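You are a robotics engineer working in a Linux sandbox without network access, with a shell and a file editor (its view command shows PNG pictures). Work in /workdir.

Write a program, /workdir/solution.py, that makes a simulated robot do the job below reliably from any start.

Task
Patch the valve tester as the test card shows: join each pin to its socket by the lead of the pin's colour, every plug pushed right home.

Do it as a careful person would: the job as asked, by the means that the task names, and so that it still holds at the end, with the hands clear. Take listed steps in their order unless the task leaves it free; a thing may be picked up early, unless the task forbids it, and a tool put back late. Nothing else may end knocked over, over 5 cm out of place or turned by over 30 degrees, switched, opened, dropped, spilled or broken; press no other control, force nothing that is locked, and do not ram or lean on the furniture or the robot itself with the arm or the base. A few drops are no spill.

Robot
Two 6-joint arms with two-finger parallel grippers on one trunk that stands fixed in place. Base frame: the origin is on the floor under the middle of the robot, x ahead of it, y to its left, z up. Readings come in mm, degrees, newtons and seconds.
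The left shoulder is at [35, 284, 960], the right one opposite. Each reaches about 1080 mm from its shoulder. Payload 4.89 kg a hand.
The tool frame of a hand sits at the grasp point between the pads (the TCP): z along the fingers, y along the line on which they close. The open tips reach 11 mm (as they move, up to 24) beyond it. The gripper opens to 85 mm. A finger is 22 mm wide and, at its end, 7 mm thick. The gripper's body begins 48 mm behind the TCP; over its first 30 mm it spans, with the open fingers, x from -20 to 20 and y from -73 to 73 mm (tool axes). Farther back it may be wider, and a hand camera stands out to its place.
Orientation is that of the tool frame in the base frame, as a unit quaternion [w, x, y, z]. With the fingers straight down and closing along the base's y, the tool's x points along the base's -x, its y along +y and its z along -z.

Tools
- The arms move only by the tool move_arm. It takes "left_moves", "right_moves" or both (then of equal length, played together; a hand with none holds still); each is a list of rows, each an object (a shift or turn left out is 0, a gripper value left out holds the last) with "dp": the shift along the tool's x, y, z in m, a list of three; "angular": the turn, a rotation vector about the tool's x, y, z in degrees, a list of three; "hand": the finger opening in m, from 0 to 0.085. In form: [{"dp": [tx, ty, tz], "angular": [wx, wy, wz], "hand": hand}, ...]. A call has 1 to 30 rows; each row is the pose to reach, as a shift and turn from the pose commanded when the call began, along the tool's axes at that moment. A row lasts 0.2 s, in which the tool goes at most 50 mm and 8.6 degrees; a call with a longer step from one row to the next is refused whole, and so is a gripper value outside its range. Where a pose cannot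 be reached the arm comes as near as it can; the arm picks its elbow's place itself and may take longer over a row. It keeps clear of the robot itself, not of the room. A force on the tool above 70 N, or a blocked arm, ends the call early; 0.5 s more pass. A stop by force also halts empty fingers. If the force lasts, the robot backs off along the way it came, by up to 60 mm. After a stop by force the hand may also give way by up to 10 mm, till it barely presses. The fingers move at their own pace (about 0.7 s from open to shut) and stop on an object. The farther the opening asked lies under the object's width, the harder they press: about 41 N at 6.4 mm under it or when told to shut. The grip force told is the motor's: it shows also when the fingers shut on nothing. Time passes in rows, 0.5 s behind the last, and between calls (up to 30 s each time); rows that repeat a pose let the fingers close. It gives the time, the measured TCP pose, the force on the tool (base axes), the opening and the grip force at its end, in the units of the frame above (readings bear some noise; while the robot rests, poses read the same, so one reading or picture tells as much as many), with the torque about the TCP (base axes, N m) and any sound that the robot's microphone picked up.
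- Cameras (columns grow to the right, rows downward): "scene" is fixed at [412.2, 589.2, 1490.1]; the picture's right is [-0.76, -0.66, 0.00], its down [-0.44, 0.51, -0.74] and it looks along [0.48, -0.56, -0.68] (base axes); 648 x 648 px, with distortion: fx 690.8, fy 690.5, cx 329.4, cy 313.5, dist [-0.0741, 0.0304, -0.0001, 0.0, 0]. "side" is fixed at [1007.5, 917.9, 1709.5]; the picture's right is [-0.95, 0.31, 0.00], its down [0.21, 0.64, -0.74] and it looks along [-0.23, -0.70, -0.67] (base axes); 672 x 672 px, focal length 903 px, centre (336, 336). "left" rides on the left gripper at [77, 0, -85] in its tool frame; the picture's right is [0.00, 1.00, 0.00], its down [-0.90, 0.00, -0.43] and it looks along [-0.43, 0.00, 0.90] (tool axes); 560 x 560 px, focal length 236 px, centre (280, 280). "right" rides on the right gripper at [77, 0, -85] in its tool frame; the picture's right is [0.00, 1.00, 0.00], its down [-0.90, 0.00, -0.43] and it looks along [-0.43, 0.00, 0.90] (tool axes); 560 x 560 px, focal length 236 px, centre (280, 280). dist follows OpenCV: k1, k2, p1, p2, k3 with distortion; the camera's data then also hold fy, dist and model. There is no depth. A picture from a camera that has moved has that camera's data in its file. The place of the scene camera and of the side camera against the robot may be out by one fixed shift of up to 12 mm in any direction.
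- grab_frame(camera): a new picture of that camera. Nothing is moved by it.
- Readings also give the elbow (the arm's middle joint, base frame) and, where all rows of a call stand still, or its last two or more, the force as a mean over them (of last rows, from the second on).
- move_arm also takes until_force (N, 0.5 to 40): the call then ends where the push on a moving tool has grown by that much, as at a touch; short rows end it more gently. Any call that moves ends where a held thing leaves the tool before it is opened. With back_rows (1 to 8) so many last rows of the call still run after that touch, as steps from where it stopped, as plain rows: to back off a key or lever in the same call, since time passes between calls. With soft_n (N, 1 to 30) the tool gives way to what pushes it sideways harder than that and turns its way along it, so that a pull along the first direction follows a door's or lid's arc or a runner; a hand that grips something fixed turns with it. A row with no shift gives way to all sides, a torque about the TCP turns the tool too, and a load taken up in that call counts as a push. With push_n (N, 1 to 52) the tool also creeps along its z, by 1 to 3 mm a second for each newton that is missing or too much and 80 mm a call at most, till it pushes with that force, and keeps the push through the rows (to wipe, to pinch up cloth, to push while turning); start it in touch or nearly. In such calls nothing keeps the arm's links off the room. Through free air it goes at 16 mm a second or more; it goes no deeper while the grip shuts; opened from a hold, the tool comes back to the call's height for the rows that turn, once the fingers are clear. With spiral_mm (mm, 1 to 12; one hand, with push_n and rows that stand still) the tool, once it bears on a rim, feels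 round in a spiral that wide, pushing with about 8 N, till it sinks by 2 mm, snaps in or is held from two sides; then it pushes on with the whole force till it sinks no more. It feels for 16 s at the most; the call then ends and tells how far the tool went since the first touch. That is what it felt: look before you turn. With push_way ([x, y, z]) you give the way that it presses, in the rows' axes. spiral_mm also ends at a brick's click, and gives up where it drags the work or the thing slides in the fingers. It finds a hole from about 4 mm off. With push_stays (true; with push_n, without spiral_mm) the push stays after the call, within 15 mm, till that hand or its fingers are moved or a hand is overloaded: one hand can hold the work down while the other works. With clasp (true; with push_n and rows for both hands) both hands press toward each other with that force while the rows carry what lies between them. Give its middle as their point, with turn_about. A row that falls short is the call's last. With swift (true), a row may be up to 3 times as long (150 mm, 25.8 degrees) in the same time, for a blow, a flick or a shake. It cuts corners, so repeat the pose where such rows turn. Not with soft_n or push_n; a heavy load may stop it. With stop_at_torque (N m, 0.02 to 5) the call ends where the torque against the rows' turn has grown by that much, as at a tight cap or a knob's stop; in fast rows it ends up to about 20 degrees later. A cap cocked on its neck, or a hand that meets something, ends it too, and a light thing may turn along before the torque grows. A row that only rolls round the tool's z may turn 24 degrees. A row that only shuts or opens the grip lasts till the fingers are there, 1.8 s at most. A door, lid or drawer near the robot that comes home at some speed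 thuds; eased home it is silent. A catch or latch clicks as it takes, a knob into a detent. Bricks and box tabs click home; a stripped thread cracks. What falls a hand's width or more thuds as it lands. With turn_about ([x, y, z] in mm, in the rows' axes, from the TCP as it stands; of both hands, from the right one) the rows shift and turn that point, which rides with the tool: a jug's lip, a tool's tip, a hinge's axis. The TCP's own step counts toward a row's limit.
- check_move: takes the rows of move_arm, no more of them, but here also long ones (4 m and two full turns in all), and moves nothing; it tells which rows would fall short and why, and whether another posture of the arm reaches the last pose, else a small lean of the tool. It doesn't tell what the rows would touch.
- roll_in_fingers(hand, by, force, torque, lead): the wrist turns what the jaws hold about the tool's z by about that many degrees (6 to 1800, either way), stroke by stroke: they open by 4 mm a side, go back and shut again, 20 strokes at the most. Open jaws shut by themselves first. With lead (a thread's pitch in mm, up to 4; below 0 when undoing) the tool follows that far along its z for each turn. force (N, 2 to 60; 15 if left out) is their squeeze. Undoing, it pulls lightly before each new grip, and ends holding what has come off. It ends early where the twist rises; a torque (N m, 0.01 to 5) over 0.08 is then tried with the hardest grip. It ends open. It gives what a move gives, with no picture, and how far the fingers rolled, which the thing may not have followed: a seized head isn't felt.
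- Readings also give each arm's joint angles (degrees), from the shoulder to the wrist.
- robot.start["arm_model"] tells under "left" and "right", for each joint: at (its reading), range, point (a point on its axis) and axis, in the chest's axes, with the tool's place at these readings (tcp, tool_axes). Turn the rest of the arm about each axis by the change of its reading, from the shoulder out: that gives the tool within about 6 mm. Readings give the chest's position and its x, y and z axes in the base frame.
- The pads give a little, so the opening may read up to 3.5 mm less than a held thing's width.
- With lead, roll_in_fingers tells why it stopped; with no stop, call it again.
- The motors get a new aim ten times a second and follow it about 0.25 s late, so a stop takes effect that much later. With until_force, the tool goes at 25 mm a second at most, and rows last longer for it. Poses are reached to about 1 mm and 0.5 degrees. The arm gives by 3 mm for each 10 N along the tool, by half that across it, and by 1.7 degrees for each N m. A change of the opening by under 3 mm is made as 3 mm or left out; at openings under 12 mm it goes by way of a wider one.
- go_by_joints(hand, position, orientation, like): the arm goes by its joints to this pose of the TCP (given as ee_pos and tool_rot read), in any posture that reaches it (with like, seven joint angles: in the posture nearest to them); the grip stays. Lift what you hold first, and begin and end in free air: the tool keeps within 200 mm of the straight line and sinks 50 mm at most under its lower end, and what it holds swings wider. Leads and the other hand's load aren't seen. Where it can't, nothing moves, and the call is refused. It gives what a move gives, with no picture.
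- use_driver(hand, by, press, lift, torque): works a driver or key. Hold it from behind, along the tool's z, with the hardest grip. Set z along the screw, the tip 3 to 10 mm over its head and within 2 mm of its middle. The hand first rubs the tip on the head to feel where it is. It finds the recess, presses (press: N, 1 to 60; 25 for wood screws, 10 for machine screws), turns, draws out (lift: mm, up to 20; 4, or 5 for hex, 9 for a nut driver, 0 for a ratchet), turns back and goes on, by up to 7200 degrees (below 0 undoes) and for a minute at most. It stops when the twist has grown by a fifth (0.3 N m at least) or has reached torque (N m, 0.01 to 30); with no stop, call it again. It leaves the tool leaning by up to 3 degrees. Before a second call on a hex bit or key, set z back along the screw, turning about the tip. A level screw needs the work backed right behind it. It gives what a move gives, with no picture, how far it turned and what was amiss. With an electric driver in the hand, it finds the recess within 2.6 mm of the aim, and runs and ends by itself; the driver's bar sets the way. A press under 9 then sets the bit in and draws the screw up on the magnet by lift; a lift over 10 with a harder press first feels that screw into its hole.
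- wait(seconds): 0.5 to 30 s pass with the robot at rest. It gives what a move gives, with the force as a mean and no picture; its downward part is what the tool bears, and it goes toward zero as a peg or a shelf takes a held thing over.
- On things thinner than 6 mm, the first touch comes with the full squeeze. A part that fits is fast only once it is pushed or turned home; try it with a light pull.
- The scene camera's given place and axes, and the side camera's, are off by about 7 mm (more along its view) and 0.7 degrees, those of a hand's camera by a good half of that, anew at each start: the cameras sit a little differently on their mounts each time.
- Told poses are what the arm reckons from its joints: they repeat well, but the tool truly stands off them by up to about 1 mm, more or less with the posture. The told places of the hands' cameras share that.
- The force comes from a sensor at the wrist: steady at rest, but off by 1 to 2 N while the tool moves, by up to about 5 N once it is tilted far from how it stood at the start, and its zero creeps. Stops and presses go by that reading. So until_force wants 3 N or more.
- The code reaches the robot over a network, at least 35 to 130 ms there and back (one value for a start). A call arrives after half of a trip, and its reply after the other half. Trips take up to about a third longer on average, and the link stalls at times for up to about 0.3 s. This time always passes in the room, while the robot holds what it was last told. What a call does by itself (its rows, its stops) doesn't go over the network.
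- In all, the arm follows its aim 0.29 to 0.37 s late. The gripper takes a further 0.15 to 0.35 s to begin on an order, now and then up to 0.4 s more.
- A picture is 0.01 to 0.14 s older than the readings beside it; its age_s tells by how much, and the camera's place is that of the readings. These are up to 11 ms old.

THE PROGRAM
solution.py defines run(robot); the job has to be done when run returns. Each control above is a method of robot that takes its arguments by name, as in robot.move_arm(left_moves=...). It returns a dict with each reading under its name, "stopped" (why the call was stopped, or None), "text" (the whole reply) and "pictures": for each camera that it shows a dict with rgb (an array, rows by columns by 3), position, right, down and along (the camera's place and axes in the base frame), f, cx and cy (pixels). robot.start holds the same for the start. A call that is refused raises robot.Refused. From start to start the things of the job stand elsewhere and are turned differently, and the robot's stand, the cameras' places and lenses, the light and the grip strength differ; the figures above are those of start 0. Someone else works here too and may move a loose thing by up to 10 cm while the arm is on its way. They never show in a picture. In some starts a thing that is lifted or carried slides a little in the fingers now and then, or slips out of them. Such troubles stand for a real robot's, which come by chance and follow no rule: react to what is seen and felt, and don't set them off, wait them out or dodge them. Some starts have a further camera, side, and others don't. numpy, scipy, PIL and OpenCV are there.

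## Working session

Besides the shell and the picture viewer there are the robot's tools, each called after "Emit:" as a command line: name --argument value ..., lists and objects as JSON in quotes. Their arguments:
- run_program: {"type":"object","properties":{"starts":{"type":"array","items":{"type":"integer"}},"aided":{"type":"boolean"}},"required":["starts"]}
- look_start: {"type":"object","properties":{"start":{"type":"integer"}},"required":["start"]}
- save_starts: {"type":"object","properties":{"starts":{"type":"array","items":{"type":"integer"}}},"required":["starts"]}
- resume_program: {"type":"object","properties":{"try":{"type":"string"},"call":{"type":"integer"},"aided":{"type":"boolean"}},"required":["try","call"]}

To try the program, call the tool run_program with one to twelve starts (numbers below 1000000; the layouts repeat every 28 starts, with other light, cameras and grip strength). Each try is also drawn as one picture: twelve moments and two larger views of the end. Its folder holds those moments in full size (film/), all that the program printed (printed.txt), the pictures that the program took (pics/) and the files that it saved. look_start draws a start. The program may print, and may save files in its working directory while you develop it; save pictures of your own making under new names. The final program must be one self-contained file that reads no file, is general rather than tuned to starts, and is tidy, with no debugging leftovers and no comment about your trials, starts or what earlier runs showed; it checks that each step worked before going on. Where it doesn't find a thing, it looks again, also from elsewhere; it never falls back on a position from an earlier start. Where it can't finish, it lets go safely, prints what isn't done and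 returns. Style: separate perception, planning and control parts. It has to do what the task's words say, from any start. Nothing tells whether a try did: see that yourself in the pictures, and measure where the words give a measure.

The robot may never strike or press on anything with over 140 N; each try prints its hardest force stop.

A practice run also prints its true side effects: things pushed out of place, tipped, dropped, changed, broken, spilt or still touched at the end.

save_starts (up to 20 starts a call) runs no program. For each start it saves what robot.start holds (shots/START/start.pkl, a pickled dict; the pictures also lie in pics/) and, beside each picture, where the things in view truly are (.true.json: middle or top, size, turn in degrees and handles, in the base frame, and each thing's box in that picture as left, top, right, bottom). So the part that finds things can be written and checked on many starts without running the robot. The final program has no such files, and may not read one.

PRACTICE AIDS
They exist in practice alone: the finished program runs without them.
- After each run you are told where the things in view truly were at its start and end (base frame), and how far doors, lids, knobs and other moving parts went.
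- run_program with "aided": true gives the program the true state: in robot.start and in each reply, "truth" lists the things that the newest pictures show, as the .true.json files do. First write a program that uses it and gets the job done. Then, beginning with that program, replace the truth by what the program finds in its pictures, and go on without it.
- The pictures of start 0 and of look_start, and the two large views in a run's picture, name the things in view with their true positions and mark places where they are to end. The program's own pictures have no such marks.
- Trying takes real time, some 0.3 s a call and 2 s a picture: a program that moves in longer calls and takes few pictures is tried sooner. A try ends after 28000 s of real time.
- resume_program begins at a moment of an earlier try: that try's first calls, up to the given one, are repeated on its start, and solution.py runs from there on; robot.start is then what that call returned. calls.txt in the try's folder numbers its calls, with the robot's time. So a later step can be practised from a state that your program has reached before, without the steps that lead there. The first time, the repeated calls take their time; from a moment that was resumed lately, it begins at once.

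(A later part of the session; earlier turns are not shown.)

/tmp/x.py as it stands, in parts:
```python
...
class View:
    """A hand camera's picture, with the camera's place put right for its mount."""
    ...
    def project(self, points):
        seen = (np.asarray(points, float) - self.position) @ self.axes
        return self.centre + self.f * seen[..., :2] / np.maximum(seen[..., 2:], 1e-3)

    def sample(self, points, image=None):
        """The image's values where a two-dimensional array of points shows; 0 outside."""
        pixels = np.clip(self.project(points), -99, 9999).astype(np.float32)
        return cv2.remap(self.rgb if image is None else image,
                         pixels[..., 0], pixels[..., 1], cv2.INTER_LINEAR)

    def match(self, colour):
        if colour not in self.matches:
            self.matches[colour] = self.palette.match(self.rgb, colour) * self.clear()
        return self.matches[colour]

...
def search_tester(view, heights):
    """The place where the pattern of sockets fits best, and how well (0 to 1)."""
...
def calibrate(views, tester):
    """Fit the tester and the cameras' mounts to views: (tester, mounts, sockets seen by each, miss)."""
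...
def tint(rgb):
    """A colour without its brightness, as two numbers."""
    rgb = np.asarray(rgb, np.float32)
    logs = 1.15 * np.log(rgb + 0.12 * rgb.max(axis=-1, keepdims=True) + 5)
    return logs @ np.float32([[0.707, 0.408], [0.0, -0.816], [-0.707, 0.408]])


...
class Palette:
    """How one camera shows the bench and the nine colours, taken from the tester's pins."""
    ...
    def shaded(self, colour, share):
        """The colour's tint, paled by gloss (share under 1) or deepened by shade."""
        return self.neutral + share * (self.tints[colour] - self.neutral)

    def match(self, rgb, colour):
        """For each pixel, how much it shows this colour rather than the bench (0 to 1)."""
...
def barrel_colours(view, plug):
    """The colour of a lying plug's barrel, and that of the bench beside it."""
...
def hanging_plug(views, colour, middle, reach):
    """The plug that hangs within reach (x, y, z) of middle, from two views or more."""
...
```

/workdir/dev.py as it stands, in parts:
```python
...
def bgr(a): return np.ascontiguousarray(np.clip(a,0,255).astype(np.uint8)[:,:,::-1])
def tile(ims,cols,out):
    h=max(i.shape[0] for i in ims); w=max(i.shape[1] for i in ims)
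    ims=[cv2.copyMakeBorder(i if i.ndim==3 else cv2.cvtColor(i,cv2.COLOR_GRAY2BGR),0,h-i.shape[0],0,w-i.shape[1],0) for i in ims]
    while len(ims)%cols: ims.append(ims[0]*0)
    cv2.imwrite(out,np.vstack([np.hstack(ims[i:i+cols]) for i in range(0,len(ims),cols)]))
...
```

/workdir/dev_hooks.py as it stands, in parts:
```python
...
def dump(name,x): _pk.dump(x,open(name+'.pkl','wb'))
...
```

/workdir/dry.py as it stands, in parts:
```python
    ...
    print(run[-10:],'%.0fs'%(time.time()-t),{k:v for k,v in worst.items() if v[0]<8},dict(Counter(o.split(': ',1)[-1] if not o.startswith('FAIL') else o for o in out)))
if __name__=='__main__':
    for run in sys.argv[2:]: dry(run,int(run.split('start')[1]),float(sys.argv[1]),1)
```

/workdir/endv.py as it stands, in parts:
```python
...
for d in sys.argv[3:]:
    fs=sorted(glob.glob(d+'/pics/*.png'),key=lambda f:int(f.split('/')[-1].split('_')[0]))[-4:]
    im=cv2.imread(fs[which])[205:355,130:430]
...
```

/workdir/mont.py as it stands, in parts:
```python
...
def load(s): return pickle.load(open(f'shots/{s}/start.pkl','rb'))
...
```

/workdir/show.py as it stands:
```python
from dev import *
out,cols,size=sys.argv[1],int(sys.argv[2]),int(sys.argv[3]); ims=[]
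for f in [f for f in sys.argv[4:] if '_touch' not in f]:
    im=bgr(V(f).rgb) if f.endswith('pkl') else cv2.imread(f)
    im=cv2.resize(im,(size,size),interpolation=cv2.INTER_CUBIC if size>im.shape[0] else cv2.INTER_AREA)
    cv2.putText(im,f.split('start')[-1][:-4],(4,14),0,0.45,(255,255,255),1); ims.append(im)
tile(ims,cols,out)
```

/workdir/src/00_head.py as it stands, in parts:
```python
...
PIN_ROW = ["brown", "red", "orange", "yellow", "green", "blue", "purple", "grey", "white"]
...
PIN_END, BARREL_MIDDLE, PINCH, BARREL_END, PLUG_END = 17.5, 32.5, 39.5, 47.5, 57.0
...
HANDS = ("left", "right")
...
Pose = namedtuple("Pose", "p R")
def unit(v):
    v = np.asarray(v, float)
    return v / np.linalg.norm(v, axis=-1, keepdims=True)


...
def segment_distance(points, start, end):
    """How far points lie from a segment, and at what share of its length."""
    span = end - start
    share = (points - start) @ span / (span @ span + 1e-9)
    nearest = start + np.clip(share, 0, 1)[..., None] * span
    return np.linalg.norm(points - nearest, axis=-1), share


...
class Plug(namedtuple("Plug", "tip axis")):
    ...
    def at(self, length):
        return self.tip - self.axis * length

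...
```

View /workdir/v/a.png

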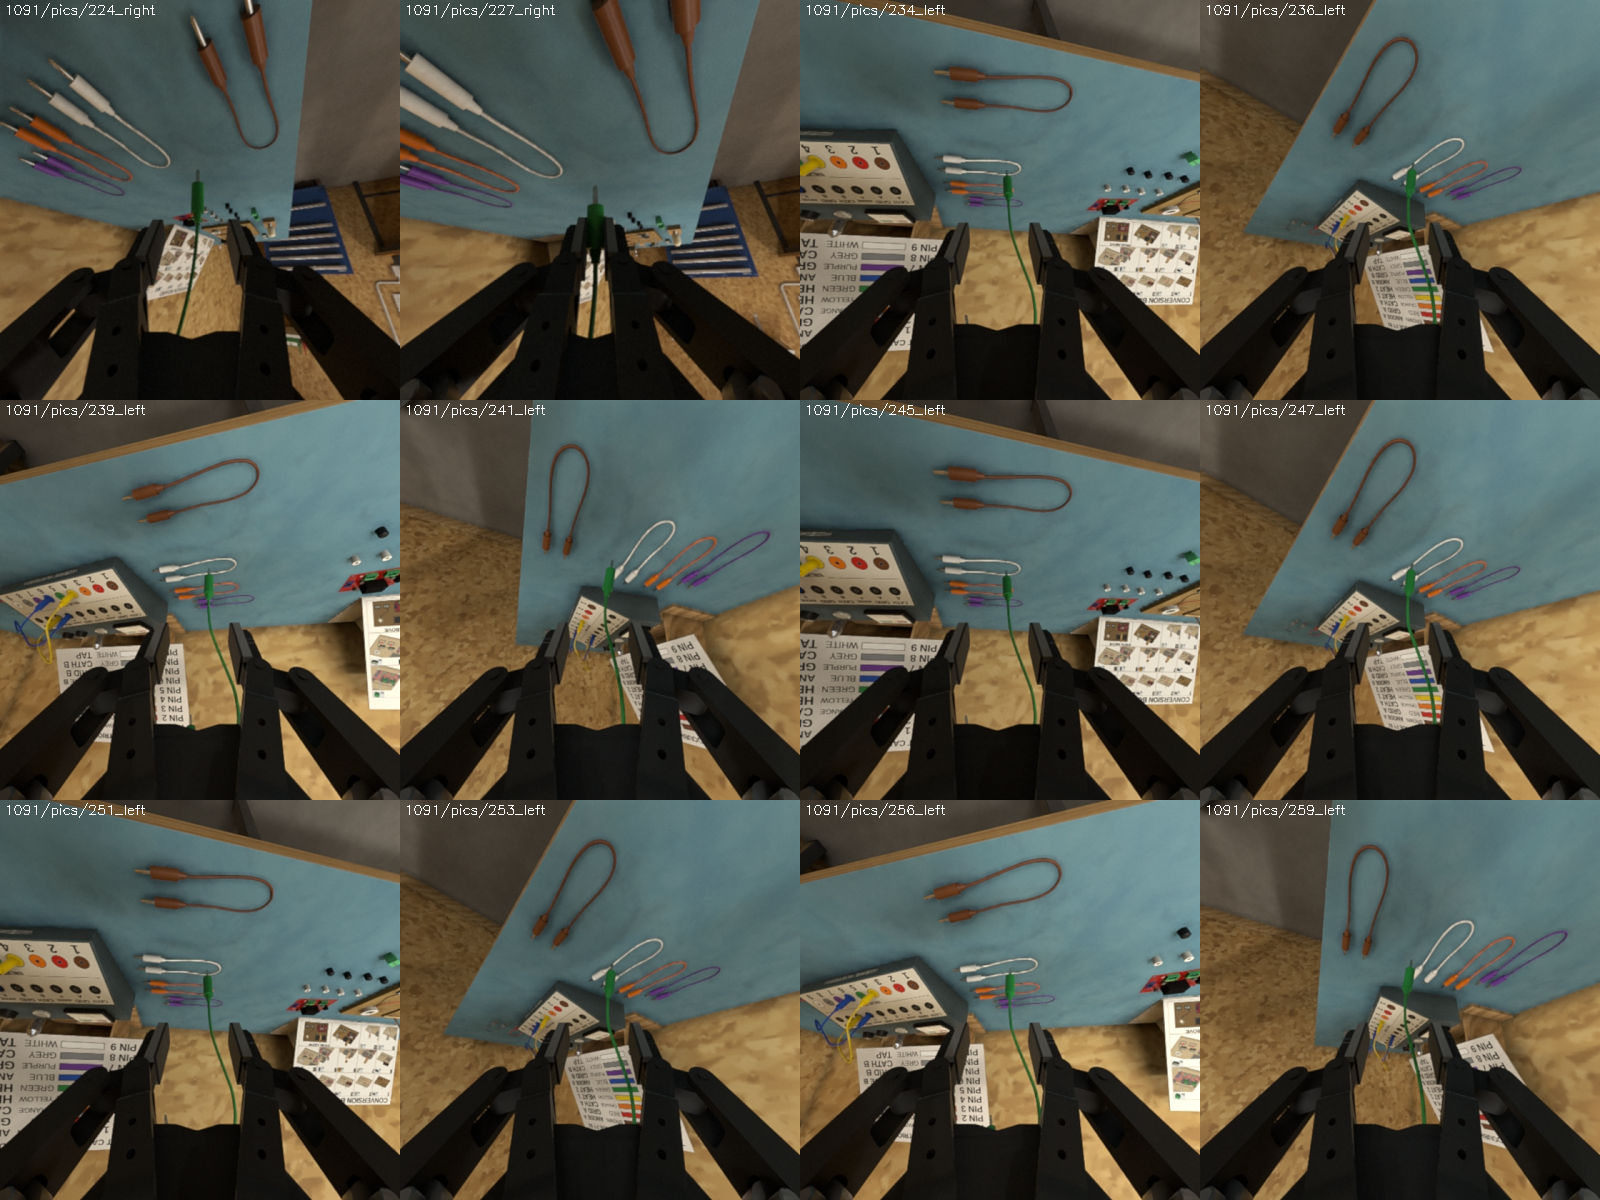

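View /workdir/v/b.png

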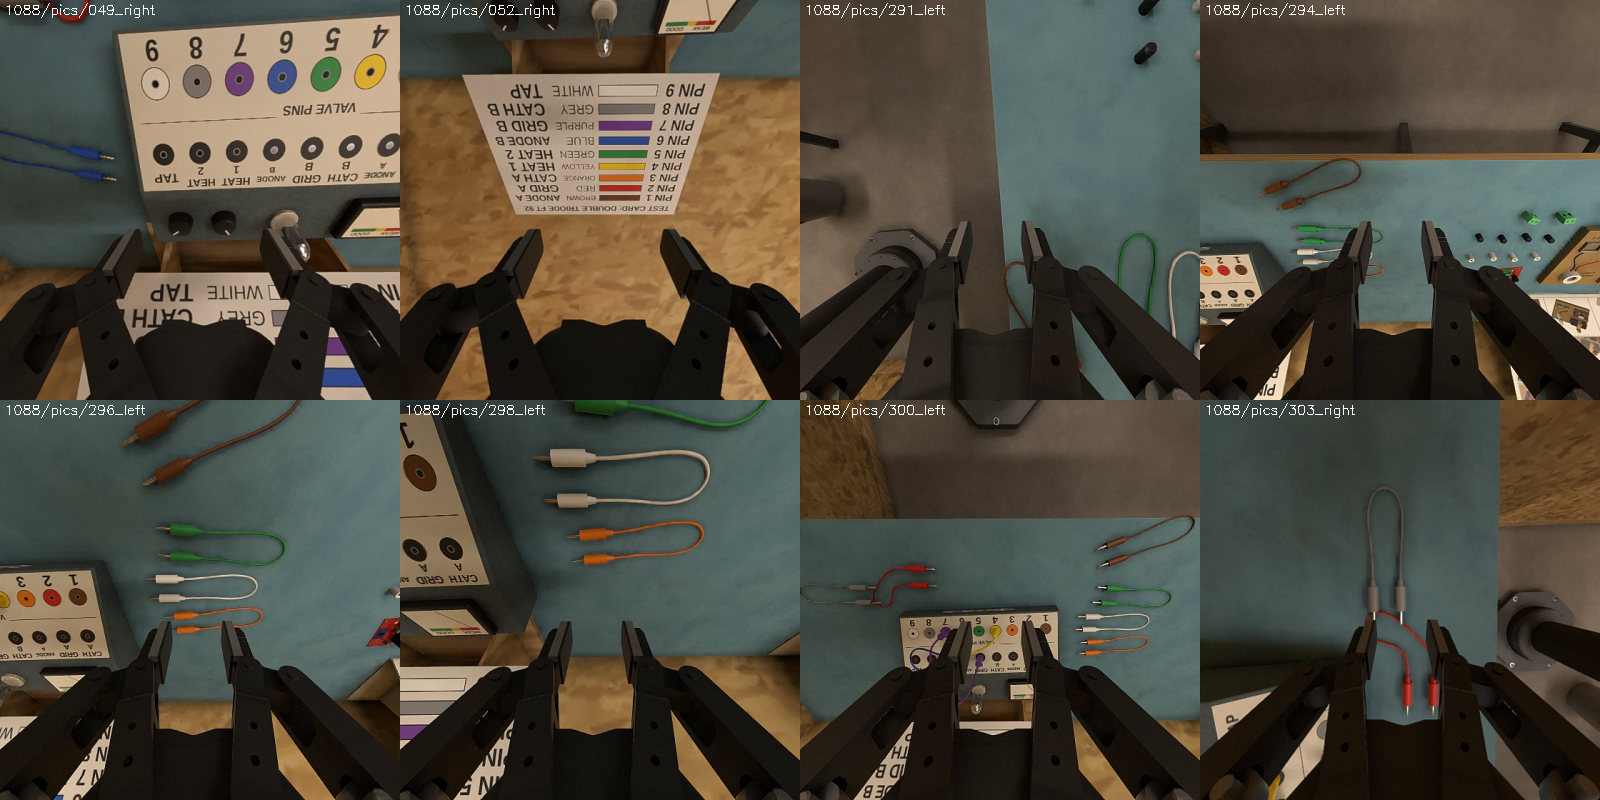

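```bash
cd /workdir && cat src/10_camera.py src/30_plugs.py; cat runs/034_start1091/pics/234_left.json
```

```text
# ====================================================================== perception

class View:
    """A hand camera's picture, with the camera's place put right for its mount."""

    def __init__(self, hand, picture, tool, opening, mount, palette):
        self.hand, self.picture, self.tool, self.opening = hand, picture, tool, opening
        self.rgb = np.asarray(picture["rgb"], np.float32)
        self.f = float(picture["f"])
        self.centre = np.array([picture["cx"], picture["cy"]], float) - 0.5
        told = np.column_stack([picture["right"], picture["down"], picture["along"]])
        self.told = Pose(np.asarray(picture["position"], float), told)
        self.set_mount(mount)
        self.palette, self.matches = palette, {}

    def set_mount(self, mount):
        self.position = self.told.p + self.told.R @ mount[:3]
        self.axes = self.told.R @ cv2.Rodrigues(np.radians(mount[3:]))[0]

    def project(self, points):
        seen = (np.asarray(points, float) - self.position) @ self.axes
        return self.centre + self.f * seen[..., :2] / np.maximum(seen[..., 2:], 1e-3)

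    def sample(self, points, image=None):
        """The image's values where a two-dimensional array of points shows; 0 outside."""
        pixels = np.clip(self.project(points), -99, 9999).astype(np.float32)
        return cv2.remap(self.rgb if image is None else image,
                         pixels[..., 0], pixels[..., 1], cv2.INTER_LINEAR)

    def match(self, colour):
        if colour not in self.matches:
            self.matches[colour] = self.palette.match(self.rgb, colour) * self.clear()
        return self.matches[colour]

    def solid(self):
        """Where the picture shows anything but the bare bench and the hand's own fingers."""
        if "solid" not in self.matches:
            self.matches["solid"] = self.palette.solid(self.rgb) * self.clear()
        return self.matches["solid"]

    def things(self):
        """Like solid, but without the shadows, which are darker than the bench round them."""
        if "things" not in self.matches:
            light = brightness(self.rgb)
            filled = np.where(self.clear() - self.solid() > 0.5, light, np.median(light))
            shade = cv2.medianBlur((filled * 40).astype(np.uint8), 51) / 40 - light
            self.matches["things"] = self.palette.solid(
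                self.rgb, np.clip(0.2 + 1.2 * shade, 0.14, 0.4)) * self.clear()
        return self.matches["things"]

    def clear(self):
        """1 where the picture shows the room, 0 where the hand's own fingers are."""
        mask = np.ones(self.rgb.shape[:2], np.float32)
        half, tip = self.opening / 2, finger_tip(self.opening)
        for side in (-1, 1):
            pad = [(half, tip + 1), (half + 9, tip + 1), (half, tip - 42), (half + 12, tip - 42)]
            link = [(half, tip - 42), (half + 16, tip - 34), (55 + half / 2, -62), (8, -55), (8, -90)]
            palm = [(0, -47), (22, -47), (45, -70), (0, -90)]
            for outline, width in ((pad, 12), (link, 14), (palm, 18)):
                corners = np.array([(x, side * y, z) for x in (-width, width) for y, z in outline])
                pixels = self.project(self.tool.p + corners @ self.tool.R.T)
                cv2.fillConvexPoly(mask, cv2.convexHull(pixels.astype(np.int32)), 0.0)
        return mask


def level_grid(xs, ys, height):
    x, y = np.meshgrid(xs, ys, indexing="ij")
    return np.stack([x, y, np.full_like(x, height, dtype=float)], -1)


# --- colours

# Twins have nearly the same tint and differ in brightness; the darker one comes first.
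TWIN_PAIRS = (("grey", "white"), ("brown", "orange"))
TWINS = {**dict(TWIN_PAIRS), **{light: dark for dark, light in TWIN_PAIRS}}
USUAL_LEVELS = {"grey": 0.28, "white": 0.82, "brown": 0.05, "orange": 0.72}


def tint(rgb):
    """A colour without its brightness, as two numbers."""
    rgb = np.asarray(rgb, np.float32)
    logs = 1.15 * np.log(rgb + 0.12 * rgb.max(axis=-1, keepdims=True) + 5)
    return logs @ np.float32([[0.707, 0.408], [0.0, -0.816], [-0.707, 0.408]])


def brightness(rgb):
    return np.log(np.max(rgb, axis=-1) + 6)


class Palette:
    """How one camera shows the bench and the nine colours, taken from the tester's pins."""

    def __init__(self, views, tester):
        angles = np.linspace(0, 2 * np.pi, 24, endpoint=False)[:, None]
        ring = 7.5 * (np.cos(angles) * tester.row + np.sin(angles) * tester.uphill)
        pins = np.array([tester.socket(0, column) for column in range(9)])
        strip = pins * [1, 1, 0] + UP * tester.bench - tester.back * 65
        discs = np.median([np.median(view.sample(pins[:, None] + ring), 1) for view in views], 0)
        bench = np.median([np.median(view.sample(strip[None])[0], 0) for view in views], 0)
        self.tints = dict(zip(PIN_ROW, tint(discs)))
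        self.neutral, self.bench = self.tints["grey"], tint(bench)

    def shaded(self, colour, share):
        """The colour's tint, paled by gloss (share under 1) or deepened by shade."""
        return self.neutral + share * (self.tints[colour] - self.neutral)

    def match(self, rgb, colour):
        """For each pixel, how much it shows this colour rather than the bench (0 to 1)."""
        tints, own = tint(rgb), self.shaded(colour, 0.9)
        edge, share = segment_distance(tints, self.bench, own)
        deep = self.shaded(colour, 1.9) + 0.35 * (self.neutral - self.bench)
        off = np.minimum(edge, segment_distance(tints, own, deep)[0])
        lit = np.clip((rgb.max(axis=-1) - 14) / 14, 0, 1)
        if colour in ("grey", "white"):
            lit = np.clip((rgb.max(axis=-1) - 30) / 20, 0, 1)
        return (np.clip(1.5 * share - 0.25, 0, 1) * np.clip(2 - off / 0.14, 0, 1) * lit
                ).astype(np.float32)

    def solid(self, rgb, least=0.084):
        """For each pixel, how much its tint differs from the bare bench's, beyond the least (0 to 1)."""
        off = np.linalg.norm(tint(rgb) - self.bench, axis=-1)
        return np.clip((off - least) / 0.12, 0, 1).astype(np.float32)

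    def is_like(self, rgb, colour):
        """Whether a barrel has the tint of this colour or of its twin."""
        def miss(name):
            return segment_distance(tint(rgb), self.shaded(name, 0.85), self.shaded(name, 1.4))[0]

        return min(PIN_ROW, key=miss) in (colour, TWINS.get(colour))


# --- plugs

def climb(score, start, spread, rounds=9, count=500):
    """The best numbers near start, by drawing guesses ever closer round the best so far."""
    random = np.random.default_rng(0)
    mean, scatter = np.asarray(start, float), np.diag(np.square(spread).astype(float))
    for _ in range(rounds):
        guesses = random.multivariate_normal(mean, scatter, count, method="eigh")
        guesses[0] = mean
        best = guesses[np.argsort(score(guesses))[-count // 14:]]
        mean, scatter = best.mean(axis=0), 0.15 * scatter + 1.1 * np.cov(best.T)
    return mean, float(score(mean[None])[0])


def plug_outline(apart):
    """Test points in (+) and beside (-) a plug: length, rim, margin, offset and weight.

    Seen at a slant, an end of the barrel bulges by its rim; a margin is kept in the picture.
    With its halves set apart, it is the outline of two plugs that lie side by side.
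    """
    half = []
    for length in np.linspace(PIN_END + 3, BARREL_END - 3, 5):
        half += [(length, 0, 0, 2.0, 0.5), (length, 0, 0, 4.8, 1.0),
                 (length, 0, 0, 7.2, -1.0), (length, 0, 0, 9.0, -0.5)]
    for (end, way), margin in product(((PIN_END, -1), (BARREL_END, 1)), (1.2, 3.0)):
        half += [(end, way * 4.0, -way * margin, 4.5, 1.0), (end, way * 4.0, way * margin, 4.8, -1.0)]
    half += [(BARREL_END + 5, 0, 0, 1.5, 1.0), (PIN_END - 9, 0, 0, 3.3, -0.5)]
    halves = []
    for side in (-1, 1):
        ends = [(PLUG_END + 4 + side * 3, 0, 0, 0, 1.0), (-5 + side * 2, 0, 0, 0, -1.0)]
        halves.append((np.array(half + ends) + (0, 0, 0, apart / 2, 0)) * (1, 1, 1, side, 1))
    points = np.vstack(halves)
    points[:, 4] /= points[:, 4].clip(0).sum()
    return points.T


ONE_PLUG, TWO_PLUGS = plug_outline(0.0), plug_outline(2 * BARREL_RADIUS)
GOOD_FIT, FAIR_FIT, FAINT_FIT = 0.53, 0.45, 0.36


def outline_score(view, image, tips, axes, outline=ONE_PLUG):
    """How well plugs at these places fit a picture of their colour (up to 1)."""
    length, rim, margin, offset, weight = outline
    rays = unit(tips - axes * BARREL_MIDDLE - view.position)
    cosine = np.abs(np.sum(axes * rays, axis=1, keepdims=True))
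    sine = np.sqrt(np.maximum(1 - cosine ** 2, 0.1))
    lengths = length + (rim * cosine + margin) / sine
    points = (tips[:, None] - axes[:, None] * lengths[..., None]
              + unit(np.cross(axes, rays))[:, None] * offset[:, None])
    seen = view.sample(points, image)
    return seen @ weight - np.abs(seen @ (np.minimum(weight, 0) * np.sign(offset)))


def plug_edges(sides):
    """Points on a plug's outline: length, offset, bulge, outward way (forward, aside), weight.

    sides are the lengths at which the barrel's sides can be seen.
    """
    points = [(2.0, 0.0, 0.0, 2.0, 1, 0, 2.0)]
    for side in (-1, 1):
        points += [(length, side * PIN_RADIUS, 0, 0, 0, side, 0.5) for length in (3, 6, 9, 12)]
        points += [(length, side * BARREL_RADIUS, 0, 0, 0, side, 1.0) for length in sides]
        points += [(length, side * (4.2 - 0.17 * (length - BARREL_END)), 0, 0, 0, side, 0.7)
                   for length in (51, 53, 55)]
        points += [(PIN_END, side * offset, np.sqrt(BARREL_RADIUS ** 2 - offset ** 2), 0, 1, 0, 1.0)
                   for offset in (0.8, 3.0, 3.8, 4.6)]
        points += [(BARREL_END, side * 5.0, -3.3, 0, -1, 0, 2.5), (PLUG_END, side * 2.0, -1.5, 0, -1, 0, 1.0)]
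    points = np.array(points, float)
    points[:, 6] /= points[:, 6].sum()
    return points.T


FREE_EDGES, HELD_EDGES = plug_edges(np.linspace(20, 45, 6)), plug_edges((18.5, 20.0, 21.5))


def edge_score(view, edges, tips, axes, reach):
    """How well the outlines of plugs at these places lie on the picture's edges (up to 1)."""
    length, offset, bulge, cap, forward, aside, weight = (column[:, None] for column in edges)
    centres = tips[:, None] - axes[:, None] * length
    rays = unit(centres - view.position)
    sides = unit(np.cross(axes[:, None], rays))
    fronts = np.cross(rays, sides)
    cosine = np.abs(np.sum(axes[:, None] * rays, axis=2, keepdims=True))
    points = centres + sides * offset + fronts * (bulge * cosine + cap)
    step = reach * (fronts * forward + sides * aside)
    inner, outer = (np.log(view.sample(points + way * step) + 15) for way in (-1, 1))
    contrast = np.linalg.norm(outer - inner, axis=2)
    return contrast / (contrast + 0.3) @ weight[:, 0]


def fit_plug(views, colour, guess, shift, swing):
    """The plug near guess that best fits its colour and the edges in the views, and how well.

    shift is the doubt about its place along x, y and z, swing that about its sideways
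    and its upward turn.
    """
    level = frame(guess.axis, np.cross(UP if abs(guess.axis[2]) < 0.9 else EX, guess.axis))
    spread = np.array([*shift, *swing], float)

    def places(x):
        axes = unit(guess.axis + np.radians(x[:, 3:]) @ level[:, :2].T)
        return guess.middle + x[:, :3] + axes * BARREL_MIDDLE, axes

    def by_colour(x):
        return np.mean([outline_score(view, view.match(colour), *places(x)) for view in views], 0)

    def by_edges(x):
        return np.mean([edge_score(view, FREE_EDGES, *places(x),
                                   0.8 * np.linalg.norm(guess.middle - view.position) / view.f)
                        for view in views], 0)

    def doubt(x):
        return np.sum((x / spread) ** 2, axis=1)

    rough, _ = climb(lambda x: by_colour(x) - 0.004 * doubt(x), np.zeros(5), spread, rounds=6)
    best, _ = climb(lambda x: by_edges(x) + 0.2 * by_colour(x) - 0.002 * doubt(x - rough),
                    rough, 0.6 * spread, rounds=7, count=400)
    tips, axes = places(best[None])
    return Plug(tips[0], axes[0]), float(by_colour(best[None])[0] + by_edges(best[None])[0]) / 2


def rough_plugs(views, colour, places, axes, count, outline=ONE_PLUG, least=0.25):
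    """The best few plugs with their middle at one of these places, along one of these axes."""
    fits = np.zeros((len(axes), len(places)))
    for view in views if len(places) else []:
        image = cv2.GaussianBlur(view.match(colour), (0, 0), 1.0)
        for i, axis in enumerate(axes):
            fits[i] += outline_score(view, image, places + axis * BARREL_MIDDLE,
                                     np.broadcast_to(axis, places.shape), outline) / len(views)
    best, plugs = fits.max(axis=0), []
    while len(plugs) < count and np.any(best > least):
        i = best.argmax()
        axis = axes[fits[:, i].argmax()]
        plugs.append(Plug(places[i] + axis * BARREL_MIDDLE, axis))
        best[plugs[-1].distance(places) < 9] = 0
    return plugs


def filled_places(views, colour, grid, allowed=True):
    """Those points of a grid round which every view shows the colour."""
    points = grid.reshape(len(grid), -1, 3)
    filled = allowed * np.min([view.sample(points, cv2.blur(view.match(colour), (5, 5)))
                               for view in views], axis=0)
    order = np.argsort(-filled.ravel())[:min(6000, int((filled > 0.5).sum()))]
    return points.reshape(-1, 3)[order]


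def barrel_colours(view, plug):
    """The colour of a lying plug's barrel, and that of the bench beside it."""
    side = unit(np.cross(plug.axis, plug.middle - view.position))
    line = np.array([plug.at(length) for length in np.linspace(PIN_END + 4, BARREL_END - 4, 12)])
    inside = view.sample(line[:, None] + side * np.linspace(-3, 3, 5)[:, None]).reshape(-1, 3)
    beside = view.sample(line[:, None] + side * np.array([[-20], [-14], [14], [20]])).reshape(-1, 3)
    bare = beside[np.argsort(view.palette.solid(beside), kind="stable")[:30]]
    return np.median(inside, axis=0), np.median(bare, axis=0)


Find = namedtuple("Find", "fit plug level")


def lying_guesses(view, colour, tester, middle, reach):
    """Where plugs of a colour may lie, alone or side by side, each with the fit that it needs."""
    offsets = np.arange(-reach, reach, 2.0)
    grid = level_grid(middle[0] + offsets, middle[1] + offsets, tester.bench + BARREL_RADIUS)
    on_bench = (cv2.blur(view.sample(grid, 1 - view.solid()), (25, 25)) > 0.3) & (tester.distance(grid) > 0)
    filling = cv2.blur(view.sample(grid, view.match(colour)), (13, 13))
    axes = np.array([heading(angle) for angle in range(0, 360, 12)])
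    alone = filled_places([view], colour, grid, on_bench & (filling < 0.8))
    paired = filled_places([view], colour, grid, on_bench & (filling > 0.6))
    return [(plug, GOOD_FIT) for plug in rough_plugs([view], colour, alone, axes, 6)] + [
        (Plug(pair.tip + np.cross(UP, pair.axis) * aside, pair.axis), FAIR_FIT)
        for pair in rough_plugs([view], colour, paired, axes, 1, TWO_PLUGS, 0.5)
        for aside in (-BARREL_RADIUS, BARREL_RADIUS)]


def lying_plugs(view, colour, tester, middle, reach):
    """The plugs of a colour that lie on the bench round middle, best first.

    Plugs of its twin may be among them; a find's level, its brightness over the bench, tells.
    """
    found = []
    for guess, needed in lying_guesses(view, colour, tester, middle, reach):
        if tester.hides(guess.middle, view.position):
            continue
        turned = Plug(guess.at(2 * BARREL_MIDDLE), -guess.axis)
        plug, fit = max((fit_plug([view], colour, start, (2, 2, 0.01), (5, 0.01))
                         for start in (guess, turned)), key=lambda result: result[1])
        barrel, bench = barrel_colours(view, plug)
        if fit > needed and view.palette.is_like(barrel, colour):
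            found.append(Find(fit, plug, float(brightness(barrel) - brightness(bench))))
    return distinct(found)


def still_lying(view, colour, plugs):
    """Those of these lying plugs that a view bears out, if only faintly, each fitted anew."""
    fits = [fit_plug([view], colour, plug, (2, 2, 0.01), (5, 0.01)) for plug in plugs]
    return [plug for plug, fit in fits if fit > FAINT_FIT]


def distinct(found):
    """Of finds at the same place only the best; the best come first."""
    kept = []
    for find in sorted(found, key=lambda find: -find.fit):
        if all(other.plug.distance(find.plug.middle) > 9 for other in kept):
            kept.append(find)
    return kept


def lying_leads(views, tester):
    """The plugs of all nine leads, as far as the views show them: {colour: finds}."""
    found = {colour: [find for view in views
                      for find in lying_plugs(view, colour, tester, view.tool.p, 300)]
             for colour in PIN_ROW if colour != "white"}
    leads = {colour: distinct(finds)[:2] for colour, finds in found.items() if colour not in TWINS}
    for dark, light in TWIN_PAIRS:
        four = sorted(distinct(found[dark] + found.get(light, []))[:4], key=lambda find: find.level)
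        if len(four) == 4 and four[2].level + four[3].level > four[0].level + four[1].level + 0.4:
            leads[dark], leads[light] = four[:2], four[2:]
    return {colour: finds for colour, finds in leads.items() if len(finds) == 2}


def clutter_under(view, pose, opening, height):
    """How much lies where fingers with this opening come down (0 to 1)."""
    foot = pose.p + pose.R[:, 2] * FINGER_TIP
    along, aside = unit(across(pose.R[:, 0], UP)), unit(across(pose.R[:, 1], UP))
    offsets = np.outer((-1, 1), opening / 2 + np.arange(-3, FINGER_THICKNESS + 3)).reshape(-1, 1)
    points = foot + along * np.arange(-16, 13, 2.0)[:, None, None] + aside * offsets
    points[..., 2] = height + 5
    return float(view.sample(points, view.things()).mean())


def hemmed_in(view, plug):
    """How much lies right against a lying plug's barrel, where the fingers would pinch it (0 to 1)."""
    side = unit(np.cross(plug.axis, plug.middle - view.position))
    line = np.array([plug.at(length) for length in np.linspace(PIN_END - 6, BARREL_END + 6, 15)])
    return max(float(view.sample(line[:, None] + way * np.array([[7.5], [9.0]]), view.things()).mean())
               for way in (side, -side))


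def best_view(views, plugs):
    """The nearest of the views that show most of these plugs."""
    ends = np.array([[plug.at(length) for plug in plugs for length in (0, PLUG_END)]])
    return max(views, key=lambda view: view.sample(ends, view.clear()).sum()
               - np.linalg.norm(view.position - plugs[0].middle) / 1000)


def crowded_side(view, plug):
    """The level way from a lying plug toward that side on which more lies close to its barrel."""
    aside = unit(np.cross(UP, plug.axis))
    line = np.array([plug.at(length) for length in np.linspace(PIN_END, BARREL_END, 8)])
    return max((aside, -aside), key=lambda way: view.sample(
        line[:, None] + way * np.arange(9, 22, 2.0)[:, None], view.things()).mean())


def hanging_plug(views, colour, middle, reach):
    """The plug that hangs within reach (x, y, z) of middle, from two views or more."""
    xs, ys, zs = (np.arange(c - r, c + r + 1, 2.5) for c, r in zip(middle, reach))
    grid = np.stack(np.meshgrid(xs, ys, zs, indexing="ij"), -1)
    axes = [-UP] + [unit(heading(angle) * slant - UP)
                    for slant in (0.25, 0.55) for angle in range(0, 360, 45)]
    guesses = rough_plugs(views, colour, filled_places(views, colour, grid), np.array(axes), 3)
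    fits = [fit_plug(views, colour, guess, (2.5, 2.5, 2.5), (8, 8)) for guess in guesses]
    return max(fits, key=lambda result: result[1], default=(None, 0.0))


def hole_brightness(views, colour, tester, mark):
    """How bright a socket's middle is at the least, against its lead's colour; an open hole is dark."""
    angles = np.linspace(0, 2 * np.pi, 12, endpoint=False)[None, :, None]
    ring = np.cos(angles) * tester.row + np.sin(angles) * tester.uphill
    socket, pin = tester.socket(*mark), tester.socket(0, PIN_ROW.index(colour))
    views = [view for view in views if view.sample(socket + 8 * ring, view.clear()).min() > 0.99]
    return min((view.sample(socket + ring).max(axis=2).min()
                / np.median(view.sample(pin + 8 * ring).max(axis=2)) for view in views), default=1.0)


def held_plug(views, grip, touched=None):
    """How a plug sits in the fingers, from the hand's own views.

    They tell neither the plug's slant nor how far off it is, so the plug is taken to have
    slid along itself. If its pin stands on the panel of the touched tester in the last view,
    a shift across shows too; most of a large one comes from a turn about the pinch.
    """
    ways, tool = np.array([grip.axis, EY, np.cross(EY, grip.axis)]), views[-1].tool

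    def places(x):
        pivot = (x[:, 2] - np.clip(x[:, 2], -1.5, 1.5)) / (PINCH - PIN_END)
        angles = np.radians(grip.slant) + pivot
        axes = np.column_stack([np.sin(angles), 0 * angles, np.cos(angles)])
        tips = grip.at(PIN_END) + x @ ways + axes * PIN_END
        if touched:
            over = touched.height(tool.p + tips @ tool.R.T) / (axes @ tool.R.T @ touched.normal)
            tips = tips - axes * over[:, None]
        return tips, axes

    def score(x, reach):
        tips, axes = places(x)
        fit = np.mean([edge_score(view, HELD_EDGES, view.tool.p + tips @ view.tool.R.T,
                                  axes @ view.tool.R.T, reach) for view in views], axis=0)
        doubt = np.sum(np.log1p((x / (2.0, 0.7, 1.0)) ** 2), axis=1)
        return fit - (0.04 if touched else 0.02) * doubt

    spread = np.array([0.01, 0.6, 3.5] if touched else [5.0, 0.6, 0.01])
    rough, _ = climb(lambda x: score(x, 1.0), np.zeros(3), spread, rounds=4)
    best, _ = climb(lambda x: score(x, 0.5), rough, spread / 4, rounds=5)
    tips, axes = places(best[None])
    return Plug(tips[0], axes[0])


{"position": [581.4, 102.0, 960.0], "right": [-0.169, 0.9856, -0.0027], "down": [0.4578, 0.0809, 0.8853], "along": [0.8729, 0.1483, -0.4649], "f": 235.9, "cx": 280.0, "cy": 280.0, "age_s": 0.102}
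```

```bash
cd /workdir && p=runs/034_start1088/pics; python show.py v/b.png 3 520 $p/{000_scene,059_left,061_left,065_right,067_right,291_left}.png
```

```text
(no output)
```

View /workdir/v/b.png

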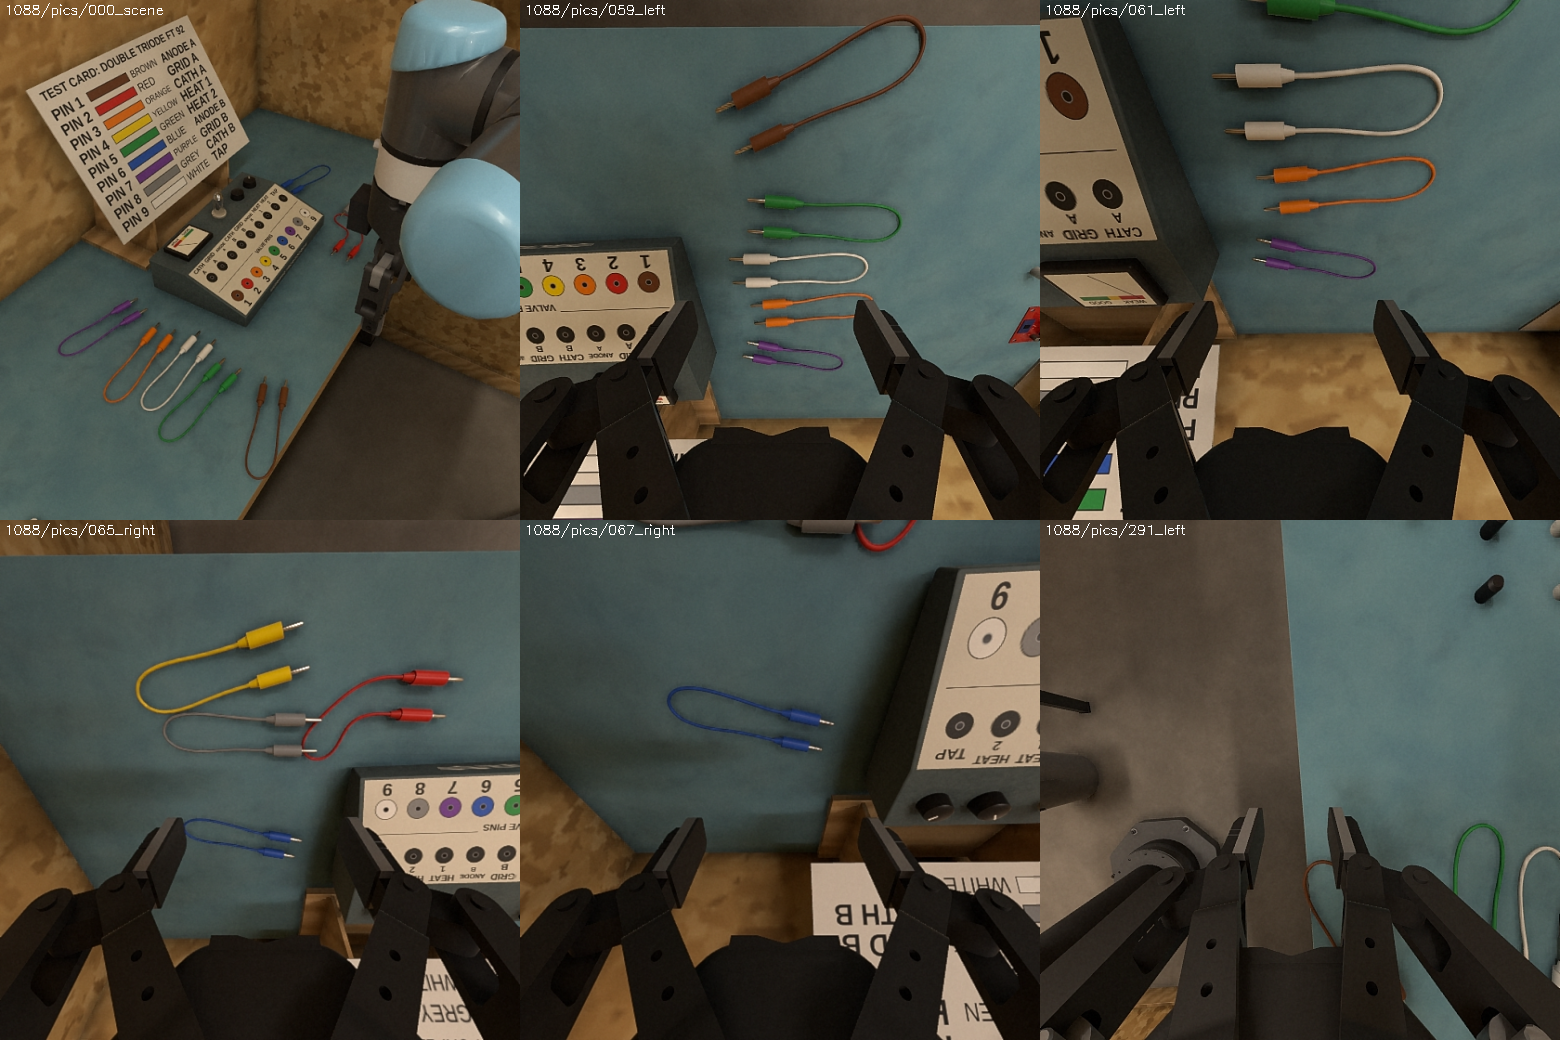

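```bash
cd /workdir && cat > t70.py <<'E'
from dev import *
CAM=np.column_stack([[0,1,0],unit([-0.9,0,-0.43]),unit([-0.43,0,0.9])])
def PV(f,opening,mounts=None,pals=None):
    d=json.load(open(f[:-4]+'.json')); d['rgb']=cv2.imread(f)[:,:,::-1]; h='left' if 'left' in os.path.basename(f) else 'right'
    R=np.column_stack([d['right'],d['down'],d['along']])@CAM.T
    v=View(h,d,Pose(np.array(d['position'])-R@[77,0,-85],R),opening,mounts[h] if mounts else np.zeros(6),pals and pals[h]); v.name=os.path.basename(f)[:-4]; return v
def survey(run):
    fs=[f for f in sorted(glob.glob(run+'/pics/*.png')) if not os.path.basename(f).startswith('000')]
    hs=['left' in os.path.basename(f) for f in fs]; i=hs.index(False); j=hs.index(True,i)
    vs=[PV(f,85.) for f in fs[:j]]
    t,_=search_tester(vs[0],781+np.arange(-10,11,10)); t,m,c,miss=calibrate(vs,t)
    return t,m,{h:Palette([v for v in vs if v.hand==h],t) for h in HANDS},fs
if __name__=='__main__':
    run='runs/034_start1091'; t,m,pals,fs=survey(run); print(t.origin,t.yaw,m); np.set_printoptions(precision=2)
    for h in HANDS: print(h,pals[h].tints['green'],pals[h].neutral,pals[h].bench)
    ims=[]
    for a,b in ((234,236),(239,241),(245,247),(251,253),(256,259)):
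        vs=[PV(f'{run}/pics/{n}_left.png',45.,m,pals) for n in (a,b)]
        mid=vs[0].tool.p+vs[0].tool.R@(unit([-0.3,0,0.95])*220+[77,0,-85])
        print(a,mid,hanging_plug(vs,'green',mid,(70,70,55)))
        for v in vs:
            c=v.project(mid).astype(int); s=np.s_[c[1]-45:c[1]+45,c[0]-45:c[0]+45]
            ims.append(np.vstack([cv2.resize(bgr(v.rgb[s]),(270,270),interpolation=0),cv2.resize(cv2.cvtColor((v.match('green')[s]*255).astype(np.uint8),8),(270,270),interpolation=0)]))
    tile(ims,5,'v/a.png')
E
python t70.py
```

```text
[ 837.4 -183.   783.4] 7.511781730953529 {'left': array([ 1.4,  0.9, -1.2,  0.6, -0.2,  0. ]), 'right': array([3.2, 2.7, 6.9, 0. , 0.1, 0.4])}
left [ 0.04 -0.64] [ 0.18 -0.02] [-0.15 -0.11]
right [-0.05 -0.64] [ 0.19 -0.01] [-0.16 -0.09]
234 [757.53 131.83 831.57] (Plug(tip=array([770.93, 144.65, 807.48]), axis=array([ 0.17,  0.01, -0.98])), 0.5911035600905985)
239 [757.19 133.43 830.99] (None, 0.0)
245 [757.85 132.54 831.11] (None, 0.0)
251 [758.09 131.52 831.44] (None, 0.0)
256 [757.72 131.72 831.15] (Plug(tip=array([770.62, 145.03, 808.29]), axis=array([ 0.17,  0.02, -0.98])), 0.6145808072114645)
```

View /workdir/v/a.png

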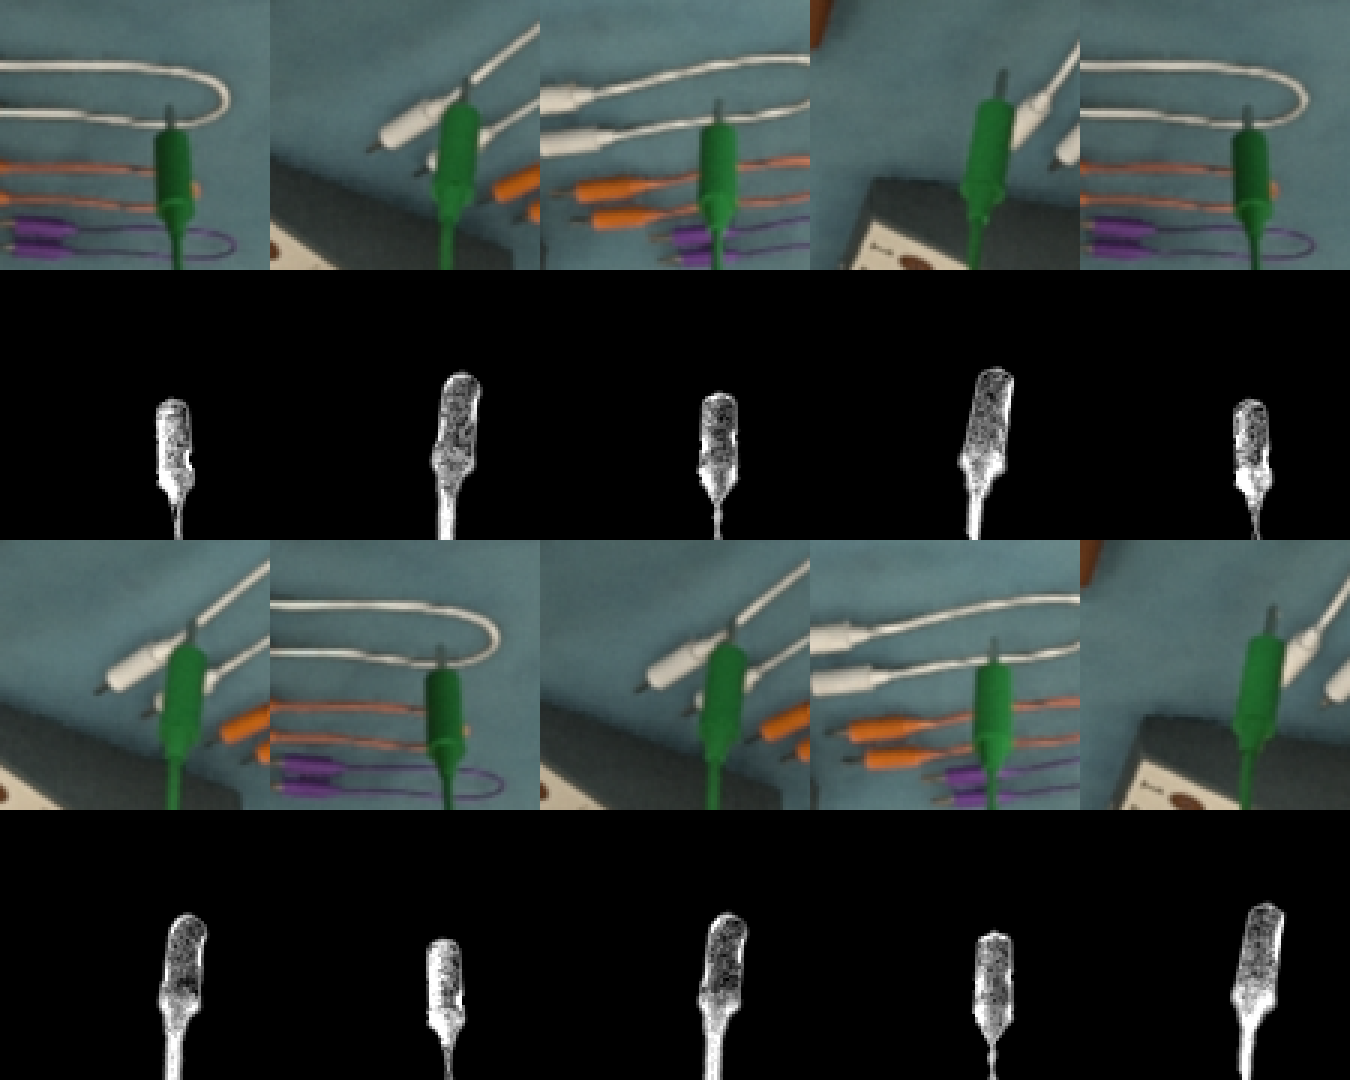

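```bash
cd /workdir && nproc && cat > t71.py <<'E'
import os; os.environ['OMP_NUM_THREADS']=os.environ['OPENBLAS_NUM_THREADS']='1'
from t70 import *
from multiprocessing import Pool
cv2.setNumThreads(1)
def target(f):
    d=json.load(open(f[:-4]+'.json')); R=np.column_stack([d['right'],d['down'],d['along']])@CAM.T
    return np.array(d['position'])+R@unit([-0.3,0,0.95])*220
class Lenient(Palette):
    def match(self,rgb,colour):
        t=tint(rgb); own=self.shaded(colour,0.9); edge,share=segment_distance(t,self.bench,own)
        off=np.minimum(edge,segment_distance(t,own,self.shaded(colour,1.9))[0])
        return (np.clip(1.5*share-0.25,0,1)*np.clip(2-off/0.2,0,1)*np.clip((rgb.max(-1)-20)/14,0,1)).astype(np.float32)
def one(run):
    t,m,pals,fs=survey(run); out=[]
    len_={}
    for h in HANDS: len_[h]=Lenient.__new__(Lenient); len_[h].__dict__.update(pals[h].__dict__)
    for a,b in zip(fs[20:],fs[21:]):
        if a.split('_')[-1]!=b.split('_')[-1]: continue
        ta,tb=target(a),target(b)
        if np.linalg.norm(ta-tb)>7 or not 790<ta[2]<880 or int(os.path.basename(b)[:3])-int(os.path.basename(a)[:3])>3: continue
        vs=[PV(f,45.,m,len_) for f in (a,b)]; best=(None,0,None)
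        for c in PIN_ROW:
            if c in('white',): continue
            p,fit=hanging_plug(vs,c,ta,(45,45,40))
            if p is not None and fit>0.4:
                rgb=np.mean([barrel_colours(v,p)[0] for v in vs],0)
                near=min(PIN_ROW,key=lambda n:segment_distance(tint(rgb),pals[vs[0].hand].shaded(n,.85),pals[vs[0].hand].shaded(n,1.9))[0])
                if fit>best[1]: best=(p,fit,c)
        if best[0] is None: out.append(dict(a=a,b=b,plug=None)); continue
        p=best[0]; px=[]
        for v in vs:
            side=unit(np.cross(p.axis,p.middle-v.position)); line=np.array([p.at(l) for l in np.linspace(PIN_END+4,BARREL_END-4,12)])
            px.append(v.sample(line[:,None]+side*np.linspace(-3,3,5)[:,None]).reshape(-1,3))
        out.append(dict(a=a,b=b,plug=(p.tip,p.axis),fit=best[1],colour=best[2],px=px,hand=vs[0].hand,mid=ta))
    return run,((t.origin,t.yaw),m,{h:pals[h].__dict__ for h in HANDS},out,fs)
if __name__=='__main__':
    runs=sorted(glob.glob('runs/02[34]_start*')+glob.glob('runs/03[234]_start*'))
    with Pool(os.cpu_count()) as P: res=dict(P.map(one,runs,1))
    pickle.dump(res,open('hang.pkl','wb')); print(len(res),sum(len(r[3]) for r in res.values()),sum(o['plug'] is None for r in res.values() for o in r[3]))
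E
time timeout 570 python t71.py
```

```text
2
real	9m30.011s
user	0m0.313s
sys	0m0.060s
```

```bash
cd /workdir && pkill -f t71.py; time python t71.py
```

```text
Still running in the background as job /tmp/bash_jobs.1000/99d94ccaa4c8 (pid 14993).
```

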